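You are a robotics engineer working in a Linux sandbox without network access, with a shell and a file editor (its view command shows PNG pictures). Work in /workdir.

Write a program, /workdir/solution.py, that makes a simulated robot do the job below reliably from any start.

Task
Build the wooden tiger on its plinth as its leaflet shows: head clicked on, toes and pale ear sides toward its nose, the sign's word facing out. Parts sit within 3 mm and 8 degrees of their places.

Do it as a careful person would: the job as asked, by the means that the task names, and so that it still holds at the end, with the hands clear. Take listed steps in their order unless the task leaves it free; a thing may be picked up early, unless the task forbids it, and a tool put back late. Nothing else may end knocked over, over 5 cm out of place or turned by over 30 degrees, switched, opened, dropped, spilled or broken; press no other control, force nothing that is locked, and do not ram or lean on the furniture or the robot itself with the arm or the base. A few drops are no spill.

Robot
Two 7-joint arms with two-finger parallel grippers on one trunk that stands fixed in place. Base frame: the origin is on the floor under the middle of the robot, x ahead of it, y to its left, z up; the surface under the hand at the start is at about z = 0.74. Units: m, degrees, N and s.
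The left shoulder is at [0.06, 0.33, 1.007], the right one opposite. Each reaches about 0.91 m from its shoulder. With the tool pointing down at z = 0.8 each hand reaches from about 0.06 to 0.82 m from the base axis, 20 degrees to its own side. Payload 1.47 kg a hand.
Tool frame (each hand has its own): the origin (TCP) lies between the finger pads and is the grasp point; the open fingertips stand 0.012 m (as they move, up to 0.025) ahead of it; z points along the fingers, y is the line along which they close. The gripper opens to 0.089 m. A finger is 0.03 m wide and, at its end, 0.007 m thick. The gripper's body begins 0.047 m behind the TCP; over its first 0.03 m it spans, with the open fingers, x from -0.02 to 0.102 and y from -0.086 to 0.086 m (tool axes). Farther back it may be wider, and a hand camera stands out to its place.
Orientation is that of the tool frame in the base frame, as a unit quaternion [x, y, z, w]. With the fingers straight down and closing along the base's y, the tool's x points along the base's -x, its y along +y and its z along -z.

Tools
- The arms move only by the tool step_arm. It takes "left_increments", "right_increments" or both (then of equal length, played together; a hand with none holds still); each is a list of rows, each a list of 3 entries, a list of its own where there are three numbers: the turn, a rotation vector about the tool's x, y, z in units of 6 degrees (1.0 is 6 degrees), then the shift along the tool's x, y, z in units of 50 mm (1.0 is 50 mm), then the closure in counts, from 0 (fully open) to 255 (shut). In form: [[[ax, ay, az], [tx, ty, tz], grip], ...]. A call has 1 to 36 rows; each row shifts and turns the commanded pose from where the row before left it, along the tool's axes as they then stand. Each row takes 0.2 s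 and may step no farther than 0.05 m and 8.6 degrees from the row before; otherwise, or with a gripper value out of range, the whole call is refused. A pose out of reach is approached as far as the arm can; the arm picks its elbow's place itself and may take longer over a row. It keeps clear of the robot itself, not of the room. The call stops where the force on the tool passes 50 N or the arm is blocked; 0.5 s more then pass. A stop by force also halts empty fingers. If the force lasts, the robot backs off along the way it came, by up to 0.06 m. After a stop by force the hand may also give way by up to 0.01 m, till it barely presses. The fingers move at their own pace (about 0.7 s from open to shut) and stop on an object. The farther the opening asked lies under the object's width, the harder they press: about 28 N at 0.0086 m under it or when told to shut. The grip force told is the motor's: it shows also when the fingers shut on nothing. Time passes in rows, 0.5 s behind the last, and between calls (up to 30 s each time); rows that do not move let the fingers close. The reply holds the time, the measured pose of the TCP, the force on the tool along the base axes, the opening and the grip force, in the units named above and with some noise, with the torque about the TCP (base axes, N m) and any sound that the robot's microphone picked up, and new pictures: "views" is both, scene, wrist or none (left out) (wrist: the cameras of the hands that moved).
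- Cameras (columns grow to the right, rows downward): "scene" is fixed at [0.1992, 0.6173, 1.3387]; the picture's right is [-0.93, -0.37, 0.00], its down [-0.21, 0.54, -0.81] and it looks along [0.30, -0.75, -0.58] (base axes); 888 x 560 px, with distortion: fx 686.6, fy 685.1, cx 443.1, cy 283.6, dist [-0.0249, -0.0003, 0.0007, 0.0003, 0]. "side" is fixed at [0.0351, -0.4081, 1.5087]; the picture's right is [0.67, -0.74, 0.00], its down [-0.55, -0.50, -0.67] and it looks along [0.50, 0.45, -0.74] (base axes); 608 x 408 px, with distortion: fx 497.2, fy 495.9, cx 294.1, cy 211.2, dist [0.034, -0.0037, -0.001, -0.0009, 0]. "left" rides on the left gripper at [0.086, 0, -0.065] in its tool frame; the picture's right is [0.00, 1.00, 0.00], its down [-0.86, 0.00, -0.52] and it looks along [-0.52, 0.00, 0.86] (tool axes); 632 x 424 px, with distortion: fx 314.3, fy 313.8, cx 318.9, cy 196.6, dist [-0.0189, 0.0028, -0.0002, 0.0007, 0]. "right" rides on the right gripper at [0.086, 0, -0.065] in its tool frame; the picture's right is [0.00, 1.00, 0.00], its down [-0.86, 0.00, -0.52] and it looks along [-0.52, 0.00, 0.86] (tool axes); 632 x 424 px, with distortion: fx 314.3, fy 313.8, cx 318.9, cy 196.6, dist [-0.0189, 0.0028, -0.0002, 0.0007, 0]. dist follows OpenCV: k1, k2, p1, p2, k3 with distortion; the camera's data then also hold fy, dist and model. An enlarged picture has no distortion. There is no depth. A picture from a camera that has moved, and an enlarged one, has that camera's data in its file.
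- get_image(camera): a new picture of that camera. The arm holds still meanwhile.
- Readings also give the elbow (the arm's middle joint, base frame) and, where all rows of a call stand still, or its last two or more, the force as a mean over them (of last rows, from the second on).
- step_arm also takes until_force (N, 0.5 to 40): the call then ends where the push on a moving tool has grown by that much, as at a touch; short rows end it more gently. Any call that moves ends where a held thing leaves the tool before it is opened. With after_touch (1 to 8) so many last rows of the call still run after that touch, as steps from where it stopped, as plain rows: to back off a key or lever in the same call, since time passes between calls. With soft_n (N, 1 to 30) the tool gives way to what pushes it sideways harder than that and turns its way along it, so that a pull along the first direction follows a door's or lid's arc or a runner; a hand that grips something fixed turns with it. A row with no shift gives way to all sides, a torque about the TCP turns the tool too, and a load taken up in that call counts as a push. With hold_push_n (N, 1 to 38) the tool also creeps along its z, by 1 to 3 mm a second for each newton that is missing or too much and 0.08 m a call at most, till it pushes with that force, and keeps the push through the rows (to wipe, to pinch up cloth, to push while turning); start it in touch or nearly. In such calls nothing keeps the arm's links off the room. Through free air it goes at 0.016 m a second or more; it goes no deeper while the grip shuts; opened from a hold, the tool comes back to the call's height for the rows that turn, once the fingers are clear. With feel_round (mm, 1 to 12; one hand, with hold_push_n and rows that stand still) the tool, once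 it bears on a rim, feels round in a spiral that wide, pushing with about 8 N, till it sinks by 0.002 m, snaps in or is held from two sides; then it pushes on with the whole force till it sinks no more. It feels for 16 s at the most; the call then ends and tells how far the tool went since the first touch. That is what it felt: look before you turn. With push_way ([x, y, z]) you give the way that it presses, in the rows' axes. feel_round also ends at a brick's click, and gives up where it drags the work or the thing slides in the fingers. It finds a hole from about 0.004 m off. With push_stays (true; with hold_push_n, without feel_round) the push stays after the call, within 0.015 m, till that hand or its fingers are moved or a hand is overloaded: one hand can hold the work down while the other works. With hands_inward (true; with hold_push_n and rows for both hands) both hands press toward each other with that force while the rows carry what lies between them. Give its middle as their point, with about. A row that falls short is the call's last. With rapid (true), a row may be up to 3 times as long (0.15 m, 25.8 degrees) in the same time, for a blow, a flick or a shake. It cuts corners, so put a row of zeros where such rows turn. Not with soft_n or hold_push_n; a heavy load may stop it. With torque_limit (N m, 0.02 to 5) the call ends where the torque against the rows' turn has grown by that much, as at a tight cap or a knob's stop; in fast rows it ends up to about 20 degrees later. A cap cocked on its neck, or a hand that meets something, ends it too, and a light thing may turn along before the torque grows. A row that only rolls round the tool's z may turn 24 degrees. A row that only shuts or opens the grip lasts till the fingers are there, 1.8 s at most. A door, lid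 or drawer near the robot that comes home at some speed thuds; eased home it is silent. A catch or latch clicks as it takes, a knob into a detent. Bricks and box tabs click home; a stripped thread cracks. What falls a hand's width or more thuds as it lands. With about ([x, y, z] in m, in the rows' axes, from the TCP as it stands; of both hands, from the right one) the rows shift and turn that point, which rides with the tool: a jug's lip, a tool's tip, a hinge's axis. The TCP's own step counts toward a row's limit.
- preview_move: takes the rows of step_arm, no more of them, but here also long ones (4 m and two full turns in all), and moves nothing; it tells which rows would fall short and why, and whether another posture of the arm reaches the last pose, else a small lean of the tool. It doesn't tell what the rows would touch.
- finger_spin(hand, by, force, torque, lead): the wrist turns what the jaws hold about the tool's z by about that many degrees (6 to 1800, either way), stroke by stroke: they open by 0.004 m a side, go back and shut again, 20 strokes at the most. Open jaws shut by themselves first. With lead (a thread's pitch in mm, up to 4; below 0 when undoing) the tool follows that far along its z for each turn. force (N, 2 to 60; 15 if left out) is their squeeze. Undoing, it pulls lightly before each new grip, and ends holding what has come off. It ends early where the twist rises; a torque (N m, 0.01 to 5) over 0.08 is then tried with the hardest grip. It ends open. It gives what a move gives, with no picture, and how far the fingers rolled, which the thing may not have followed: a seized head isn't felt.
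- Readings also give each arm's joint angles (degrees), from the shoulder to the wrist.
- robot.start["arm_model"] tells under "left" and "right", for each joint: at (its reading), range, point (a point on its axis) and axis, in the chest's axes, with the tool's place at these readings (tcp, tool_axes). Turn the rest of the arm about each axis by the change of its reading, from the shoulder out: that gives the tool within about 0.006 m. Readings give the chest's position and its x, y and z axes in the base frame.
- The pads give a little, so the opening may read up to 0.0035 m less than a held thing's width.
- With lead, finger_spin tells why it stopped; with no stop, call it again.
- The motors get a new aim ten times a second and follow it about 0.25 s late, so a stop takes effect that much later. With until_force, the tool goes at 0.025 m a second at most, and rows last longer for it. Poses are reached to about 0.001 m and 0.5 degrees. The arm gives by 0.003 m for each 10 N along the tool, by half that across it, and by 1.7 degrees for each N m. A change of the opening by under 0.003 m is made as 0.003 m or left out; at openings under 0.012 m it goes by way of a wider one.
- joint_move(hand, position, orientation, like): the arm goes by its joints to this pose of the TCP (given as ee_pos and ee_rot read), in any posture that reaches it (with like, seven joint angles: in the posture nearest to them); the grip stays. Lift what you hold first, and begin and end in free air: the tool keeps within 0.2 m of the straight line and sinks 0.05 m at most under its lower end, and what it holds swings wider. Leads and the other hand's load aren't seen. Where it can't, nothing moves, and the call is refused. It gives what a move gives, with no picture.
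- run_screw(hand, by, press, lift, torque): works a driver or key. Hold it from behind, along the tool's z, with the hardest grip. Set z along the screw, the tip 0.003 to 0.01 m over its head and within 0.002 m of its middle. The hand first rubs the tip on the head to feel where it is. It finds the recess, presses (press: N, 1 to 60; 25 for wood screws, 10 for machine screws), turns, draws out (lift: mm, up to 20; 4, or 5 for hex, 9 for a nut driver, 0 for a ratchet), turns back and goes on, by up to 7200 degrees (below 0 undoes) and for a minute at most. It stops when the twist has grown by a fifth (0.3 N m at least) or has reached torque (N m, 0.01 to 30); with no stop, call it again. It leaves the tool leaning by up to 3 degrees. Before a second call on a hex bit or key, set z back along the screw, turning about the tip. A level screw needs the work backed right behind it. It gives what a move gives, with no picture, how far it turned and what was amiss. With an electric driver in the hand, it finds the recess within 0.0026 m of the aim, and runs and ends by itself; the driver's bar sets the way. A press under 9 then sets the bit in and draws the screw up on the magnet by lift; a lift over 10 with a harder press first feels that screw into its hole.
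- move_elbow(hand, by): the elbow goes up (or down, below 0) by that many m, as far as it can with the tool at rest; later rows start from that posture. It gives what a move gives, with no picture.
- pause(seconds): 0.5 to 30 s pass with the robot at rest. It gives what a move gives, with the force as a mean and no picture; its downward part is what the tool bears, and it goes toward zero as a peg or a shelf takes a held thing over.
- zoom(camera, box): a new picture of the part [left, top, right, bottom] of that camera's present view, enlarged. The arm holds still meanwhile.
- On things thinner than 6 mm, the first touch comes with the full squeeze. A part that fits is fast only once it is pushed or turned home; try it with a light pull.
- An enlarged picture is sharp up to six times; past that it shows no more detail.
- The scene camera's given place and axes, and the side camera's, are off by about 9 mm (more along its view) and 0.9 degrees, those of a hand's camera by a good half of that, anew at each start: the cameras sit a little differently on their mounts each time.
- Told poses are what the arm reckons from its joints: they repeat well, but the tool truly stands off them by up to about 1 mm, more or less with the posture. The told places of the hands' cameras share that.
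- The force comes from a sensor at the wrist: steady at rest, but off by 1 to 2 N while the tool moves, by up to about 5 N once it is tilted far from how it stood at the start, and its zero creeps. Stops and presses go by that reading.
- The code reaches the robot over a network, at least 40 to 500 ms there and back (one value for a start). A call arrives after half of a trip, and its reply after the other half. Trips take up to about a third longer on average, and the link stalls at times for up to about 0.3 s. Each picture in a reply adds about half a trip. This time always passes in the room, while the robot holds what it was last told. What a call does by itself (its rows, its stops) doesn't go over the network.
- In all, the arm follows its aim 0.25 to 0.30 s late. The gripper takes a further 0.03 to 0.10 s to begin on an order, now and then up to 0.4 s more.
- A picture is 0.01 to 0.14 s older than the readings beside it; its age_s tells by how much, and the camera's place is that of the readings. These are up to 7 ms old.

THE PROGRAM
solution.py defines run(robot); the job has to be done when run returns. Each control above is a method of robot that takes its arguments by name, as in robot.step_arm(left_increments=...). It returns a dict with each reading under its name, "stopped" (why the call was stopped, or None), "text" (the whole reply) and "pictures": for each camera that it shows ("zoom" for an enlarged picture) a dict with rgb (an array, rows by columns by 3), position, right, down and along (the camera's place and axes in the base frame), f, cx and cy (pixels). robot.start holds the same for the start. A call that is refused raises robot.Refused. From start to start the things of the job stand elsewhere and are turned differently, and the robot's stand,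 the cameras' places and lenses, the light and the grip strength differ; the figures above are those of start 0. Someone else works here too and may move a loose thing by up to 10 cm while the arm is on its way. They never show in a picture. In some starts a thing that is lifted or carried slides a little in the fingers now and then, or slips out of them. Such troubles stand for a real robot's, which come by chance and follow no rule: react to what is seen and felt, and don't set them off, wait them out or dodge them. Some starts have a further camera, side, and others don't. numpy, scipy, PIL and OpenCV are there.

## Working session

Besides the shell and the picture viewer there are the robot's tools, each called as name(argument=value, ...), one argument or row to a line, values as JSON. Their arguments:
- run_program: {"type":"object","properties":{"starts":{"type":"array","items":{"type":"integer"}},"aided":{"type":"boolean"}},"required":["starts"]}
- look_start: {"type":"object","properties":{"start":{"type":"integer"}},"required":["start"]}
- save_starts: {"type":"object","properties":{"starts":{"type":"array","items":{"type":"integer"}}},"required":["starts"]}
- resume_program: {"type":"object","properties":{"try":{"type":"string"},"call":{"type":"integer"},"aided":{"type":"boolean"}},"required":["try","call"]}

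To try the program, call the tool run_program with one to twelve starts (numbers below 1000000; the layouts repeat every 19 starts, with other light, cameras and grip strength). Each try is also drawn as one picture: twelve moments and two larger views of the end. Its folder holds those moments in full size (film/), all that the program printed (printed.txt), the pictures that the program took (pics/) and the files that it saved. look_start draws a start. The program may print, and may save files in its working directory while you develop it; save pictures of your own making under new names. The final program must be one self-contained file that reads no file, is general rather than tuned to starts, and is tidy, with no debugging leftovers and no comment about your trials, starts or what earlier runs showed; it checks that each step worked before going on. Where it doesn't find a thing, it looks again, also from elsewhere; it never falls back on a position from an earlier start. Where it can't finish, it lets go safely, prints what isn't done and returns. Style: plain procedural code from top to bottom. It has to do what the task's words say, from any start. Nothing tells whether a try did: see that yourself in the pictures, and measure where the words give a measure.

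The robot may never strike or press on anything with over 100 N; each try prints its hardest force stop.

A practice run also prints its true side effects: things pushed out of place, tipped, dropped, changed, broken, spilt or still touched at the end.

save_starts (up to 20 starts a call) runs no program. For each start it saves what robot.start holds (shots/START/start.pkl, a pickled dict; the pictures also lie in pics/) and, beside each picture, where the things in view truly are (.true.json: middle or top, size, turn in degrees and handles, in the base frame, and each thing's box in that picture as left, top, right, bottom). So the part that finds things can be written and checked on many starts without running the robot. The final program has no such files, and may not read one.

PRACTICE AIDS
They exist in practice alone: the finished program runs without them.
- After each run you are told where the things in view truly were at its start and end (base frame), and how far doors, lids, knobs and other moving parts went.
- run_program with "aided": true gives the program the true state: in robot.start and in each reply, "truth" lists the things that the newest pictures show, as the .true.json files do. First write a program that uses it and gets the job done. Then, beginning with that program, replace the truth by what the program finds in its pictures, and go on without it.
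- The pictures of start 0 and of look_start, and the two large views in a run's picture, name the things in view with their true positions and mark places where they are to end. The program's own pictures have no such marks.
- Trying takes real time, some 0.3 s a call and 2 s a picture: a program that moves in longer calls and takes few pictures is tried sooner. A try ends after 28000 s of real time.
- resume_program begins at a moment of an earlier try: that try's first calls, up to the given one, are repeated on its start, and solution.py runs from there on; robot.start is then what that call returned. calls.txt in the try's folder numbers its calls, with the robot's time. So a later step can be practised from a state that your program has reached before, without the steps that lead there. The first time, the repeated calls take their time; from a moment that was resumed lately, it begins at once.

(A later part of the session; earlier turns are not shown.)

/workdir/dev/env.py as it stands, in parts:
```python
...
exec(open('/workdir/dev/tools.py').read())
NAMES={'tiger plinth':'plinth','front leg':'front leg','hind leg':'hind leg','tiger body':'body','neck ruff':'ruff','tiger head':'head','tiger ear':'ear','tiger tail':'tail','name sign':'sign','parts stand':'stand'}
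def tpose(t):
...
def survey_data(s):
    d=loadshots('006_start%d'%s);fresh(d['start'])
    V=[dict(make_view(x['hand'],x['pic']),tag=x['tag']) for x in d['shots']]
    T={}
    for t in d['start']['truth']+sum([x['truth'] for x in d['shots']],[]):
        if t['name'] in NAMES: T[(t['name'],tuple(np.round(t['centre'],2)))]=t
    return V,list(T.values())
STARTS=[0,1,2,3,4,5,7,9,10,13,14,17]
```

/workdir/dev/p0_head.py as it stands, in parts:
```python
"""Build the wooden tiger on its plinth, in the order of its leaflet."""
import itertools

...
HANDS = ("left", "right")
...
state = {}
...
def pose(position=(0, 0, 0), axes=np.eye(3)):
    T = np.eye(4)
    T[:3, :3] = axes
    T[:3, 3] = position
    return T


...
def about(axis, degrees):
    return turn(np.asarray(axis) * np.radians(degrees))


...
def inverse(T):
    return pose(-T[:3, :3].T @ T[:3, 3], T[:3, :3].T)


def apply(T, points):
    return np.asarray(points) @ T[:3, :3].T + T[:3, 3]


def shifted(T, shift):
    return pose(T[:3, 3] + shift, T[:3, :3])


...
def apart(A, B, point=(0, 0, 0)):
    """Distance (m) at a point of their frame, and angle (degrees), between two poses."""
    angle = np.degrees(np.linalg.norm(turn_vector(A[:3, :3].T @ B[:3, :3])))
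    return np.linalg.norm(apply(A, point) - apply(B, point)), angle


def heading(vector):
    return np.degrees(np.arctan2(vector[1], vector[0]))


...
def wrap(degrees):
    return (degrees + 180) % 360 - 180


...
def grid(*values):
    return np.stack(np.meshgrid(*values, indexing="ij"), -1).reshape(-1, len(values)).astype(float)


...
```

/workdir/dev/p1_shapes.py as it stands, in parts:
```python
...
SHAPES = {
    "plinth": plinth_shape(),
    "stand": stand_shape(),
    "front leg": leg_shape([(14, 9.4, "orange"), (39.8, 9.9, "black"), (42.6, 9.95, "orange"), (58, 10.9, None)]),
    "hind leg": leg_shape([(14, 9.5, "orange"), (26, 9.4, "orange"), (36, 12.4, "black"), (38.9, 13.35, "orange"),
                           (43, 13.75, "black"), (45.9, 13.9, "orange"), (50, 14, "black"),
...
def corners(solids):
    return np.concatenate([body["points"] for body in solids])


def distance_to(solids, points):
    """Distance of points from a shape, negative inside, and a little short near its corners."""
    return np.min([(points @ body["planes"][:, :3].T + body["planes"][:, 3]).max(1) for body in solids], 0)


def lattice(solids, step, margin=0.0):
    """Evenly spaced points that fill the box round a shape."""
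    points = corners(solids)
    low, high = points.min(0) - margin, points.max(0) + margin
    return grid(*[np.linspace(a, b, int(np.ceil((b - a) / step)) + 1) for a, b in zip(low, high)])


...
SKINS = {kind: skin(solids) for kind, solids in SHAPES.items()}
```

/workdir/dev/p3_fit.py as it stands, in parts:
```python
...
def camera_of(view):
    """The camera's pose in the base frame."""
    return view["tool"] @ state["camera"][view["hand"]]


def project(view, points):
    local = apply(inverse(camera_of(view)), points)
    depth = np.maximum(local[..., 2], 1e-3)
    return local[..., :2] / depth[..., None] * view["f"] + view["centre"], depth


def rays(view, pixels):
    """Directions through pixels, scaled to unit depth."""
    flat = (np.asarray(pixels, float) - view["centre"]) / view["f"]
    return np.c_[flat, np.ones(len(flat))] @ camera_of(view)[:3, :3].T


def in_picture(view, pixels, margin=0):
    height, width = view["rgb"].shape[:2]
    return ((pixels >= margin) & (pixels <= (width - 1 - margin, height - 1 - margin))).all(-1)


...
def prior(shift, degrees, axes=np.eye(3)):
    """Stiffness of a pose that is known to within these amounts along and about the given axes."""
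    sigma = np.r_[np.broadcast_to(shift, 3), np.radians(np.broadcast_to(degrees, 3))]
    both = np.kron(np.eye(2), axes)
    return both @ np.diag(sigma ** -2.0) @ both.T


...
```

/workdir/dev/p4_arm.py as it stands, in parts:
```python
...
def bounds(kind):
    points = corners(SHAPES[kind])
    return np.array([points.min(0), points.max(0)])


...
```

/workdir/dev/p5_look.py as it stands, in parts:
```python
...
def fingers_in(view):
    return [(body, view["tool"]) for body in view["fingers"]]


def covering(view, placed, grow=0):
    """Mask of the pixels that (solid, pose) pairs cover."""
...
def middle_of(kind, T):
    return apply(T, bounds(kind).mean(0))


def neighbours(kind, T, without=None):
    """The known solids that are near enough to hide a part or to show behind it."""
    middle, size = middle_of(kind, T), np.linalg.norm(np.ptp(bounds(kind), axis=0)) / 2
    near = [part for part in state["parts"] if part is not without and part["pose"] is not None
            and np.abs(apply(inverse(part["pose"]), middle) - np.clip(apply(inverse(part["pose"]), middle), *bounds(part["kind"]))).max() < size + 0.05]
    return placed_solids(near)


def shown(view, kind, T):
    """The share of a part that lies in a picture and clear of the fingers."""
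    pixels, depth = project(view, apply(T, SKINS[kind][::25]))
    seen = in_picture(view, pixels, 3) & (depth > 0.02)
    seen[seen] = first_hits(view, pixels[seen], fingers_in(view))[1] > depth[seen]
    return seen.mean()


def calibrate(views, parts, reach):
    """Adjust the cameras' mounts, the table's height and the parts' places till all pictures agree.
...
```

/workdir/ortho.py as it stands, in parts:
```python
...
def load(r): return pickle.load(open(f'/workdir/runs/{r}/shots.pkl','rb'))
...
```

```bash
cd /workdir/dev; cat > p6_find.py <<'E'


# ---------------------------------------------------------------- finding the parts

MAIN_COLOUR = {"plinth": "green", "stand": "wood", "sign": "wood", "ruff": "white", "ear": "black"}
# Where the stand holds things upright.
STAND_PLACES = {"sign": [(0, -0.028, 0.004)], "ear": [(-0.055, 0.0253, 0.006), (-0.005, 0.0253, 0.006)],
                "tail": [(0.045, 0.0253, 0.004)]}
CELL = 0.004
AREA = np.array([(0.08, -0.56), (0.92, 0.64)])


def ground(view, pixels):
    """Where the rays through pixels meet the table's plane."""
    origin, directions = camera_of(view)[:3, 3], rays(view, pixels)
    return origin + directions * ((state["table"] - origin[2]) / np.minimum(directions[:, 2:], -1e-6))


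def colour_masks(view):
    """The pixels of each colour, judged against the table's, and those that the fingers leave free."""
    if "masks" not in view:
        height, width = view["rgb"].shape[:2]
        free = ~covering(view, fingers_in(view), 4)
        pixels = grid(range(0, width, 6), range(0, height, 6)).astype(int)
        colours = view["smooth"][pixels[:, 1], pixels[:, 0]] + 4
        weights = free[pixels[:, 1], pixels[:, 0]] * (colours.max(1) < 1.4 * colours.min(1))
        weights = weights * np.exp(-((ground(view, pixels)[:, :2] - (0.45, 0)) ** 2 / (0.02, 0.12)).sum(1)) + 1e-9
        plain = np.array([np.quantile(channel, 0.5, weights=weights, method="inverted_cdf") for channel in colours.T])
        red, green, blue = np.moveaxis(np.log((view["smooth"] + 4) / plain), 2, 0)
        warmth, light = red - green, (red + green + blue) / 3
        masks = {"orange": warmth > 0.3, "green": warmth < -0.14, "wood": (warmth > 0.09) & (warmth < 0.3) & (light > -0.5),
                 "white": (np.abs(warmth) < 0.09) & (light > 0.25), "black": light < -0.6}
        masks["orange"] = ndimage.binary_closing(masks["orange"], iterations=3)
        view["masks"] = dict(masks, free=free, light=light)
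    return view["masks"]


def pixels_of(view, points):
    """Rows and columns of points in a picture, and which of them it shows."""
    pixels, depth = project(view, points)
    seen = in_picture(view, pixels) & (depth > 0.02)
    columns, rows = np.where(seen[:, None], pixels, 0).round().astype(int).T
    return rows, columns, seen & colour_masks(view)["free"][rows, columns]


def colour_volumes(views):
    """For each colour and each cell over the table, how well all pictures agree on that colour."""
    axes = [np.arange(low, high, CELL) for low, high in AREA.T] + [state["table"] + np.arange(CELL / 2, 0.1, CELL)]
    points = grid(*axes)
    colours = ("orange", "green", "wood", "white", "black")
    votes, count = np.zeros((len(colours), len(points)), np.uint8), np.zeros(len(points), np.uint8)
    for view in views:
        rows, columns, seen = pixels_of(view, points)
        count += seen
        for vote, colour in zip(votes, colours):
            vote += seen & colour_masks(view)[colour][rows, columns]
    return {colour: ((vote / np.maximum(count, 2).astype(np.float32)) ** 2).reshape([len(axis) for axis in axes])
            for vote, colour in zip(votes, colours)}


def cells_of(points):
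    return np.floor((points - np.r_[AREA[0] - CELL / 2, state["table"]]) / CELL).astype(int)


def rest_poses(kind, usual):
    """The ways in which a part can lie on a table: those that it comes in, or all the others."""
    core = lattice(SHAPES[kind], 0.003)
    middle = core[distance_to(SHAPES[kind], core) < 0].mean(0)
    planes = ConvexHull(corners(SHAPES[kind])).equations
    heights, rests = -(planes[:, :3] @ middle + planes[:, 3]), []
    for k in np.argsort(heights):
        down = planes[k, :3]
        if heights[k] <= heights[planes[:, :3] @ down > 0.9].min() and all(T[2, :3] @ down > -0.9 for T in rests):
            R = Rotation.align_vectors([-Z], [down])[0].as_matrix()
            rests.append(pose(heights[k] * Z - R @ middle, R))
    return [T for T in rests if usual == (abs(T[2, 1]) > 0.9 if kind == "tail" else T[2, 2] > 0.99)]


def proposals(kind, volume, rests, count):
    """Poses on the table at which a part fills its colour's cells, with few of them close round it."""
    colour = MAIN_COLOUR.get(kind, "orange")
    solids = [body for body in SHAPES[kind] if not body["mark"]]
    points = lattice(solids, 0.003, 0.012)
    inside = points[distance_to([body for body in solids if body["colour"] == colour], points) < -0.0005]
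    around = points[np.abs(distance_to(solids, points) - 0.008) < 0.003]
    rng = np.random.default_rng(0)
    samples = np.r_[rng.choice(inside, 120), rng.choice(around, 200)]
    found = []
    for rest in rests:
        layer = cells_of(apply(rest, inside).mean(0, keepdims=True) + state["table"] * Z)[0, 2]
        spots = np.argwhere(volume[:, :, layer] > 0.3)
        for yaw in range(0, 360, 10):
            T = pose(state["table"] * Z, about(Z, yaw)) @ rest
            cells = cells_of(apply(T, samples) + np.r_[AREA[0], 0])
            weights = np.repeat([1 / 120, -1 / 200], [120, 200]) * (cells[:, 2] >= 0)
            x, y = (np.clip(spots[:, k, None] + cells[:, k], 0, volume.shape[k] - 1) for k in (0, 1))
            scores = volume[x, y, np.clip(cells[:, 2], 0, volume.shape[2] - 1)] @ weights
            for _ in range(count + 1):
                if len(scores) and scores.max() > 0.2:
                    best = spots[scores.argmax()]
                    found.append((scores.max(), shifted(T, np.r_[AREA[0] + best * CELL, 0])))
                    scores = scores * (np.linalg.norm(spots - best, axis=1) * CELL > 0.03)
    places = []
    for score, T in sorted(found, key=lambda pair: -pair[0]):
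        place = next((place for place in places if apart(T, place[0][1], bounds(kind).mean(0))[0] < 0.025), None)
        if place is None:
            places.append([(score, T)])
        elif score > 0.7 * place[0][0] and all(apart(T, kept)[1] > 35 for _, kept in place) and kind != "ruff":
            place.append((score, T))
    return [T for place in places[:count] for _, T in place]


def best_views(views, kind, T, count=4):
    """The nearest pictures that show most of a part."""
    shares = [shown(view, kind, T) for view in views]
    merit = [share / project(view, middle_of(kind, T))[1] for share, view in zip(shares, views)]
    return [views[k] for k in np.argsort(merit)[::-1][:count] if shares[k] > 0.5]


def refit(kind, T, views, reach, without=None, sink=0.001, tilt=1.5):
    """Fit a resting part to pictures, from a pose that is near the right one."""
    hidden = neighbours(kind, T, without)
    sightings = [(view, np.eye(4), fingers_in(view) + hidden) for view in views]
    if not sightings:
        return T, 0.0
    tilt = tilt if abs(T[2, 2]) > 0.95 else 3 * tilt
    return fit(SHAPES[kind], sightings, T, prior((2 * reach, 2 * reach, sink), (tilt, tilt, 25)), reach)


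def overlap(kind, T, part):
    """Whether a part at this pose would fill much the same space as a known one."""
    points = apply(inverse(part["pose"]) @ T, SKINS[kind][::10])
    return (distance_to(SHAPES[part["kind"]], points) < 0.001).mean() > (0.55 if part["kind"] == "stand" else 0.25)


def stand_poses(kind):
    stand = part_called("stand")["pose"]
    return [stand @ pose(place, about(Z, yaw)) for place in STAND_PLACES.get(kind, []) if stand is not None
            for yaw in range(0, 360, 90 if kind == "tail" else 180)]


def part_called(kind):
    return next(part for part in state["parts"] if part["kind"] == kind)


def missing(kinds):
    return [part for part in state["parts"] if part["pose"] is None and part["kind"] in kinds]


def find_parts(kinds, views, volumes, least=0.55):
    """Give the missing parts of these kinds the poses that the pictures bear out best."""
    for usual in (True, False):
        fits = []
        for kind in sorted({part["kind"] for part in missing(kinds)}):
            volume = volumes[MAIN_COLOUR.get(kind, "orange")].copy()
            for part in state["parts"]:
                if part["pose"] is not None:
                    x, y, z = np.clip(cells_of(apply(part["pose"], filling(part["kind"]))), 0, np.array(volume.shape) - 1).T
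                    volume[x, y, z] = 0
            poses = stand_poses(kind) if usual else []
            if not usual or kind not in ("ear", "sign"):
                poses += proposals(kind, volume, rest_poses(kind, usual), len(missing(kinds)) + 1)
            fits += [(kind,) + refit(kind, T, best_views(views, kind, T), 0.005) for T in poses]
        for kind, T, score in sorted(fits, key=lambda item: -item[2]):
            log("cand", kind, T, score)
            taken = any(overlap(kind, T, part) for part in state["parts"] if part["pose"] is not None)
            if score > least and missing([kind]) and not taken:
                missing([kind])[0]["pose"] = T


def filling(kind):
    """Points that fill a part and a thin layer round it."""
    points = lattice(SHAPES[kind], 0.003, 0.004)
    return points[distance_to(SHAPES[kind], points) < 0.004]


SEARCH_ORDER = (("plinth",), ("stand", "body"), ("head",), ("front leg", "hind leg"), ("tail", "ruff"), ("ear", "sign"))
E
cd ..; cat > dev/t_find.py <<'E'
MODS=('p0_head','p1_shapes','p2_hand','p3_fit','p4_arm','p5_look','p6_find')
exec(open('/workdir/dev/env.py').read())
res=pickle.load(open('/workdir/keep/surv.pkl','rb'))
L=[]
def log(*a): L.append(a)
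out={}
for s in [int(a) for a in sys.argv[1:]] or STARTS:
    V,T=survey_data(s);V=[v for v in V if v['tag']=='survey'];L.clear()
    state['parts']=[dict(kind=k,pose=None) for k in ('plinth','stand','front leg','front leg','hind leg','hind leg','body','ruff','head','ear','ear','tail','sign')]
    t=time.time();calibrate(V,[],.03)
    e=[apart(state['camera'][h],res[s]['camera'][h]) for h in HANDS]
    vol=colour_volumes(V);find_parts(SEARCH_ORDER[0],V,vol,.2)
    calibrate(V,[part_called('plinth')],.008)
    vol=colour_volumes(V);t1=time.time()-t
    for g in SEARCH_ORDER[1:]: find_parts(g,V,vol)
    msg=[]
    for p in state['parts']:
        if p['pose'] is None: msg.append(p['kind']+' MISSING');continue
        k=p['kind'];tt=min([x for x in T if NAMES[x['name']]==k],key=lambda x:np.linalg.norm(middle_of(k,p['pose'])-x['centre']))
        d=np.linalg.norm(middle_of(k,p['pose'])-tt['centre'])*1e3;a=abs(wrap(heading(p['pose'][:3,0])-tt['yaw'])) if k!='ruff' else 0
        sc=[c[3] for c in L if c[2] is p['pose'] or (c[1]==k and apart(c[2],p['pose'])[1]<12 and apart(c[2],p['pose'])[0]<.008)]
        wrong=[c[3] for c in L if np.linalg.norm(middle_of(c[1],c[2])-middle_of(k,p['pose']))<.02 and (c[1]!=k or apart(c[2],p['pose'])[1]>20)]
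        msg.append('%s %.2f/%.2f%s'%(k[:4],max(sc+[0]),max(wrong+[0]),' BAD %d %d'%(d,a) if d>4 or a>7 else ''))
    print(s,'%.0f %.0fs'%(t1,time.time()-t),len(L),'ang %.2f %.2f'%(e[0][1],e[1][1]),' '.join(msg),flush=True)
    pickle.dump((dict(state),V),open('/tmp/found%d.pkl'%s,'wb'))
E
python3 dev/t_find.py 0 1 2 3 4 5 > /tmp/o1 2>&1 & python3 dev/t_find.py 7 9 10 13 14 17; wait; cat /tmp/o1
```

```text
7 7 78s 685 ang 1.42 0.55 plin 0.29/0.18 stan 0.56/0.55 BAD 1 179 front leg MISSING front leg MISSING hind leg MISSING hind leg MISSING body MISSING ruff 0.60/0.00 head 0.61/0.28 ear MISSING ear MISSING tail 0.57/0.31 sign MISSING
9 11 66s 259 ang 0.57 0.43 plin 0.49/0.31 stan 0.65/0.52 fron 0.68/0.59 fron 0.61/0.57 hind 0.58/0.52 hind leg MISSING body 0.79/0.63 ruff MISSING head 0.74/0.47 BAD 4 0 ear 0.84/0.79 BAD 5 0 ear 0.69/0.67 BAD 4 0 tail MISSING sign 0.76/0.59 BAD 4 0
10 10 66s 378 ang 0.50 0.07 plin 0.59/0.33 stan 0.74/0.60 fron 0.63/0.54 front leg MISSING hind leg MISSING hind leg MISSING body 0.63/0.51 ruff MISSING head 0.82/0.53 ear 0.76/0.68 BAD 2 179 ear 0.67/0.61 BAD 2 178 tail MISSING sign 0.70/0.62
13 7 49s 253 ang 0.52 0.54 plin 0.57/0.31 stan 0.69/0.57 fron 0.63/0.56 fron 0.59/0.55 hind leg MISSING hind leg MISSING body 0.80/0.66 ruff MISSING head 0.79/0.48 ear 0.78/0.64 BAD 2 179 ear 0.69/0.69 tail 0.59/0.28 sign 0.75/0.57
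14 4 60s 289 ang 0.39 0.61 plin 0.46/0.23 stan 0.72/0.53 fron 0.59/0.56 front leg MISSING hind 0.59/0.53 hind leg MISSING body 0.79/0.64 ruff MISSING head 0.70/0.40 ear 0.75/0.61 ear 0.73/0.68 tail 0.57/0.26 sign 0.73/0.58
17 19 64s 374 ang 1.04 0.56 plin 0.33/0.21 stan 0.65/0.57 fron 0.59/0.54 front leg MISSING hind leg MISSING hind leg MISSING body 0.61/0.50 ruff MISSING head 0.77/0.47 ear 0.81/0.80 BAD 3 179 ear 0.74/0.69 BAD 2 179 tail MISSING sign 0.77/0.64
0 8 105s 768 ang 1.40 0.83 plin 0.27/0.22 stan 0.59/0.59 BAD 5 179 front leg MISSING front leg MISSING hind leg MISSING hind leg MISSING body 0.64/0.53 BAD 5 0 ruff MISSING head MISSING ear MISSING ear MISSING tail MISSING sign MISSING
1 5 42s 247 ang 0.40 0.34 plin 0.68/0.41 stan 0.67/0.49 fron 0.65/0.52 fron 0.64/0.59 hind 0.57/0.49 hind leg MISSING body 0.83/0.67 ruff 0.57/0.00 head 0.75/0.43 ear 0.93/0.83 BAD 2 179 ear 0.93/0.82 BAD 2 179 tail 0.58/0.25 sign MISSING
2 10 44s 228 ang 1.16 0.30 plin 0.42/0.22 stan 0.74/0.64 fron 0.66/0.60 fron 0.62/0.57 hind 0.57/0.52 hind leg MISSING body 0.57/0.52 ruff MISSING head 0.84/0.48 ear 0.85/0.80 BAD 2 178 ear 0.79/0.79 BAD 2 179 tail MISSING sign 0.81/0.46
3 13 39s 235 ang 0.47 0.28 plin 0.43/0.29 stan 0.74/0.61 fron 0.64/0.55 fron 0.60/0.54 hind 0.55/0.52 hind leg MISSING body 0.69/0.57 ruff 0.57/0.00 head 0.80/0.51 ear 0.88/0.87 ear 0.87/0.82 tail MISSING sign 0.71/0.57
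4 7 38s 216 ang 0.56 1.05 plin 0.38/0.24 stan 0.68/0.57 fron 0.60/0.53 fron 0.58/0.56 hind 0.57/0.51 hind leg MISSING body 0.85/0.68 ruff 0.61/0.00 head 0.80/0.50 ear 0.90/0.79 BAD 1 179 ear 0.89/0.75 BAD 2 178 tail 0.57/0.28 sign 0.75/0.58
5 7 77s 390 ang 0.28 0.49 plin 0.70/0.34 stan 0.68/0.57 fron 0.65/0.58 front leg MISSING hind leg MISSING hind leg MISSING body 0.78/0.61 ruff MISSING head 0.78/0.40 ear 0.75/0.66 BAD 1 179 ear 0.74/0.60 BAD 1 178 tail MISSING sign 0.68/0.68
```

```bash
cd /workdir/dev; python3 - <<'E'
s=open('p6_find.py').read()
s=s.replace("AREA = np.array([(0.08, -0.56), (0.92, 0.64)])","AREA = np.array([(0.10, -0.50), (0.86, 0.60)])").replace("np.arange(CELL / 2, 0.1, CELL)","np.arange(CELL / 2, 0.076, CELL)")
i=s.index('def rest_poses');j=s.index('def best_views')
s=s[:i]+'''@functools.cache
def rest_poses(kind, usual):
    """The ways in which a part can lie on a table: those that it comes in, or all the others."""
    core = lattice(SHAPES[kind], 0.003)
    middle = core[distance_to(SHAPES[kind], core) < 0].mean(0)
    planes = ConvexHull(corners(SHAPES[kind])).equations
    heights, rests = -(planes[:, :3] @ middle + planes[:, 3]), []
    for k in np.argsort(heights):
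        down = planes[k, :3]
        if heights[k] <= heights[planes[:, :3] @ down > 0.9].min() and all(T[2, :3] @ down > -0.9 for T in rests):
            R = Rotation.align_vectors([-Z], [down])[0].as_matrix()
            rests.append(pose(heights[k] * Z - R @ middle, R))
    return [T for T in rests if usual == (abs(T[2, 1]) > 0.9 if kind == "tail" else T[2, 2] > 0.99)]


@functools.cache
def probes(kind):
    """Points in a part's main colour, points close round it, and points that fill it."""
    solids = [body for body in SHAPES[kind] if not body["mark"]]
    points, rng = lattice(solids, 0.003, 0.012), np.random.default_rng(0)
    inside = distance_to([body for body in solids if body["colour"] == MAIN_COLOUR.get(kind, "orange")], points) < -0.0005
    distance = distance_to(solids, points)
    return rng.choice(points[inside], 100), rng.choice(points[np.abs(distance - 0.008) < 0.003], 160), points[distance < 0.005]


def matches(kind, volume, rest):
    """(score, pose) pairs at which a part fills its colour's cells, with few of them close round it."""
    inside, around, _ = probes(kind)
    layer = cells_of(apply(rest, inside).mean(0) + state["table"] * Z)[2]
    spots, found = np.argwhere(volume[:, :, layer] > 0.3), []
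    for yaw in range(0, 360, 10):
        T = pose(np.r_[AREA[0], state["table"]], about(Z, yaw)) @ rest
        cells = cells_of(apply(T, np.r_[inside, around]))
        weights = np.repeat([1 / len(inside), -1 / len(around)], [len(inside), len(around)]) * (cells[:, 2] >= 0)
        x, y = (np.clip(spots[:, k, None] + cells[:, k], 0, volume.shape[k] - 1) for k in (0, 1))
        scores = volume[x, y, np.clip(cells[:, 2], 0, volume.shape[2] - 1)] @ weights
        while len(scores) and scores.max() > 0.25:
            best = spots[scores.argmax()]
            found.append((scores.max(), shifted(T, np.r_[best * CELL, 0])))
            scores = scores * (np.linalg.norm(spots - best, axis=1) * CELL > 0.03)
    return found


def likely_places(kinds, volumes, usual):
    """Places where one of these parts may be, the best first, each a list of (score, kind, pose)."""
    found = []
    for kind in kinds:
        volume = volumes[MAIN_COLOUR.get(kind, "orange")].copy()
        for part in state["parts"]:
            if part["pose"] is not None:
                cells = cells_of(apply(part["pose"], probes(part["kind"])[2]))
                volume[tuple(np.clip(cells, 0, np.array(volume.shape) - 1).T)] = 0
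        found += [(score, kind, T) for rest in rest_poses(kind, usual) for score, T in matches(kind, volume, rest)]
    places = []
    for score, kind, T in sorted(found, key=lambda item: -item[0]):
        near = [place for place in places if np.linalg.norm(middle_of(kind, T) - middle_of(*place[0][1:])) < 0.03]
        if not near:
            places.append([(score, kind, T)])
        elif score > 0.6 * near[0][0][0] and all(kind != known or apart(T, U)[1] > 35 for _, known, U in near[0]):
            near[0].append((score, kind, T))
    return places


'''+s[j:]
i=s.index('def find_parts');j=s.index('SEARCH_ORDER')
s=s[:i]+s[j:]
open('p6_find.py','w').write(s)
E
sed -i 's/^import itertools/import functools\nimport itertools/' p0_head.py
cd ..; cat > dev/t_find.py <<'E'
MODS=('p0_head','p1_shapes','p2_hand','p3_fit','p4_arm','p5_look','p6_find')
exec(open('/workdir/dev/env.py').read())
res=pickle.load(open('/workdir/keep/surv.pkl','rb'))
for s in [int(a) for a in sys.argv[1:]] or STARTS:
    V,T=survey_data(s);V=[v for v in V if v['tag']=='survey']
    state['parts']=[dict(kind=k,pose=None) for k in ('plinth','stand','front leg','front leg','hind leg','hind leg','body','ruff','head','ear','ear','tail','sign')]
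    t=time.time()
    vol=colour_volumes(V);pl=likely_places(['plinth'],vol,True)
    F=[[refit('plinth',U,[v],.015,sink=.005) for v in best_views(V,'plinth',U,3)] for _,_,U in pl[0]]
    sc=[np.mean([f[1] for f in x]) for x in F];part_called('plinth')['pose']=pl[0][np.argmax(sc)][2]
    calibrate(V,[part_called('plinth')],.02)
    e=[apart(state['camera'][h],res[s]['camera'][h]) for h in HANDS]
    vol=colour_volumes(V);t1=time.time()-t
    msg=['plinth %s %s'%(np.round([p[0][0] for p in pl[:2]],2),np.round(sc,2))]
    for g in (('stand',),('body',),('head',),('front leg','hind leg'),('tail',),('ruff',)):
        pl=likely_places(g,vol,True);n=len(missing(g));m=g[0][:4]
        for p in pl[:n+1]:
            d=min(np.linalg.norm(middle_of(*p[0][1:])-x['centre']) for x in T if NAMES[x['name']] in g)*1e3
            m+=' %.2f(%d,%d)'%(p[0][0],d,len(p))
        for p,part in zip(pl,missing(g)): part['kind'],part['pose']=p[0][1:]
        msg.append(m)
    print(s,'%.0f %.0fs'%(t1,time.time()-t),'ang %.2f %.2f'%(e[0][1],e[1][1]),' | '.join(msg),flush=True)
    pickle.dump((dict(state),V),open('/tmp/found%d.pkl'%s,'wb'))
E
export OMP_NUM_THREADS=1 OPENBLAS_NUM_THREADS=1; python3 dev/t_find.py 0 1 2 3 4 5 > /tmp/o1 2>&1 & python3 dev/t_find.py 7 9 10 13 14 17; wait; cat /tmp/o1
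```

```text
7 3 7s ang 0.04 0.04 plinth [0.72 0.6 ] [0.87 0.49 0.1  0.11 0.1  0.1  0.11 0.09] | stan 0.70(2,8) 0.57(42,8) | body 0.72(2,6) 0.57(32,7) | head 0.86(15,8) 0.38(27,5) | fron 0.92(12,15) 0.92(13,15) 0.92(9,13) 0.91(1,15) 0.61(327,15) | tail 0.85(1,5) 0.57(32,2) | ruff 0.74(179,8) 0.74(4,8)
9 3 6s ang 0.06 0.09 plinth [0.71 0.6 ] [0.56 0.95 0.12 0.11 0.1  0.11 0.1  0.16] | stan 0.70(4,8) 0.58(33,8) | body 0.70(2,6) 0.53(29,8) | head 0.82(4,7) 0.37(34,5) | fron 0.91(4,15) 0.90(7,15) 0.88(2,14) 0.87(7,15) 0.66(190,16) | tail 0.92(5,8) 0.62(30,2) | ruff 0.81(3,8) 0.78(434,8)
10 3 5s ang 0.08 0.07 plinth [0.67 0.58] [0.46 0.88 0.08 0.08 0.09 0.09 0.09 0.09] | stan 0.71(1,7) 0.56(31,7) | body 0.77(1,4) 0.59(34,8) | head 0.88(1,8) 0.40(30,5) | fron 0.92(11,15) 0.92(3,15) 0.89(4,15) 0.86(2,14) 0.61(342,16) | tail 0.88(6,8) 0.50(33,2) | ruff 0.72(6,8) 0.61(264,8)
13 3 6s ang 0.05 0.03 plinth [0.66 0.56] [0.5  0.87 0.07 0.08 0.08 0.07 0.08 0.08] | stan 0.66(2,7) 0.54(31,8) | body 0.58(4,5) 0.47(35,7) | head 0.83(6,7) 0.37(30,6) | fron 0.93(2,15) 0.90(3,15) 0.87(9,15) 0.83(5,16) 0.60(221,14) | tail 0.84(2,8) 0.61(34,3) | ruff 0.79(2,7) 0.74(328,7)
14 3 9s ang 0.11 0.07 plinth [0.7  0.58] [0.95 0.53 0.08 0.09 0.1  0.08 0.08 0.07] | stan 0.69(1,8) 0.54(32,8) | body 0.58(7,5) 0.50(41,6) | head 0.86(3,8) 0.41(28,7) | fron 0.93(7,14) 0.92(11,15) 0.89(7,15) 0.84(9,15) 0.60(279,15) | tail 0.70(2,8) 0.46(31,2) | ruff 0.74(2,8) 0.71(459,8)
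17 3 5s ang 0.04 0.09 plinth [0.68 0.58] [0.82 0.47 0.11 0.09 0.09 0.1  0.08 0.1 ] | stan 0.69(6,8) 0.54(196,8) | body 0.73(1,5) 0.58(32,6) | head 0.83(2,8) 0.39(406,8) | fron 0.90(11,14) 0.90(9,14) 0.88(5,15) 0.87(7,14) 0.61(236,15) | tail 0.92(5,8) 0.68(29,3) | ruff 0.77(2,8) 0.69(297,8)
0 3 5s ang 0.08 0.04 plinth [0.69 0.58] [0.47 0.89 0.08 0.1  0.09 0.08 0.08 0.07] | stan 0.67(4,8) 0.54(196,7) | body 0.76(2,5) 0.57(34,7) | head 0.86(15,8) 0.40(30,6) | fron 0.92(5,15) 0.90(11,15) 0.89(10,15) 0.88(1,16) 0.56(118,16) | tail 0.95(3,5) 0.62(37,2) | ruff 0.77(2,8) 0.68(480,7)
1 3 7s ang 0.02 0.04 plinth [0.67 0.57] [0.54 0.93 0.1  0.1  0.08 0.11 0.09 0.08] | stan 0.71(3,8) 0.54(32,8) | body 0.54(1,5) 0.47(409,7) | head 0.84(16,8) 0.37(33,4) | fron 0.92(9,16) 0.91(8,16) 0.90(12,15) 0.89(6,14) 0.59(173,15) | tail 0.89(4,8) 0.61(31,2) | ruff 0.79(1,7) 0.65(514,7)
2 3 4s ang 0.02 0.07 plinth [0.68 0.56] [0.88 0.39 0.08 0.07 0.07 0.08 0.09 0.07] | stan 0.66(3,6) 0.55(37,8) | body 0.71(2,5) 0.55(34,7) | head 0.81(4,8) 0.37(27,4) | fron 0.90(4,15) 0.89(10,15) 0.88(9,15) 0.87(8,15) 0.58(377,16) | tail 0.83(3,4) 0.58(33,3) | ruff 0.77(4,8) 0.59(286,7)
3 3 5s ang 0.03 0.06 plinth [0.64 0.56] [0.47 0.86 0.1  0.1  0.09 0.1  0.09 0.09] | stan 0.73(4,6) 0.56(39,8) | body 0.72(3,4) 0.59(32,7) | head 0.83(5,8) 0.38(35,5) | fron 0.91(9,15) 0.89(11,14) 0.89(9,16) 0.89(11,15) 0.62(420,16) | tail 0.91(1,7) 0.69(32,2) | ruff 0.75(5,8) 0.63(292,8)
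4 2 6s ang 0.01 0.02 plinth [0.7  0.59] [0.91 0.54 0.11 0.08 0.08 0.08 0.09 0.17] | stan 0.70(4,8) 0.56(36,8) | body 0.70(1,5) 0.54(34,7) | head 0.76(0,8) 0.41(32,6) | fron 0.89(6,15) 0.86(11,14) 0.75(13,15) 0.73(9,14) 0.63(487,16) | tail 0.93(1,7) 0.68(31,3) | ruff 0.76(5,7) 0.64(588,7)
5 3 6s ang 0.06 0.01 plinth [0.67 0.57] [0.93 0.55 0.09 0.08 0.08 0.09 0.08 0.1 ] | stan 0.70(4,7) 0.58(31,8) | body 0.52(3,5) 0.45(285,9) | head 0.82(1,8) 0.39(33,5) | fron 0.90(8,15) 0.84(8,15) 0.84(11,15) 0.84(7,15) 0.59(365,15) | tail 0.89(3,7) 0.59(36,2) | ruff 0.77(3,8) 0.64(549,7)
```

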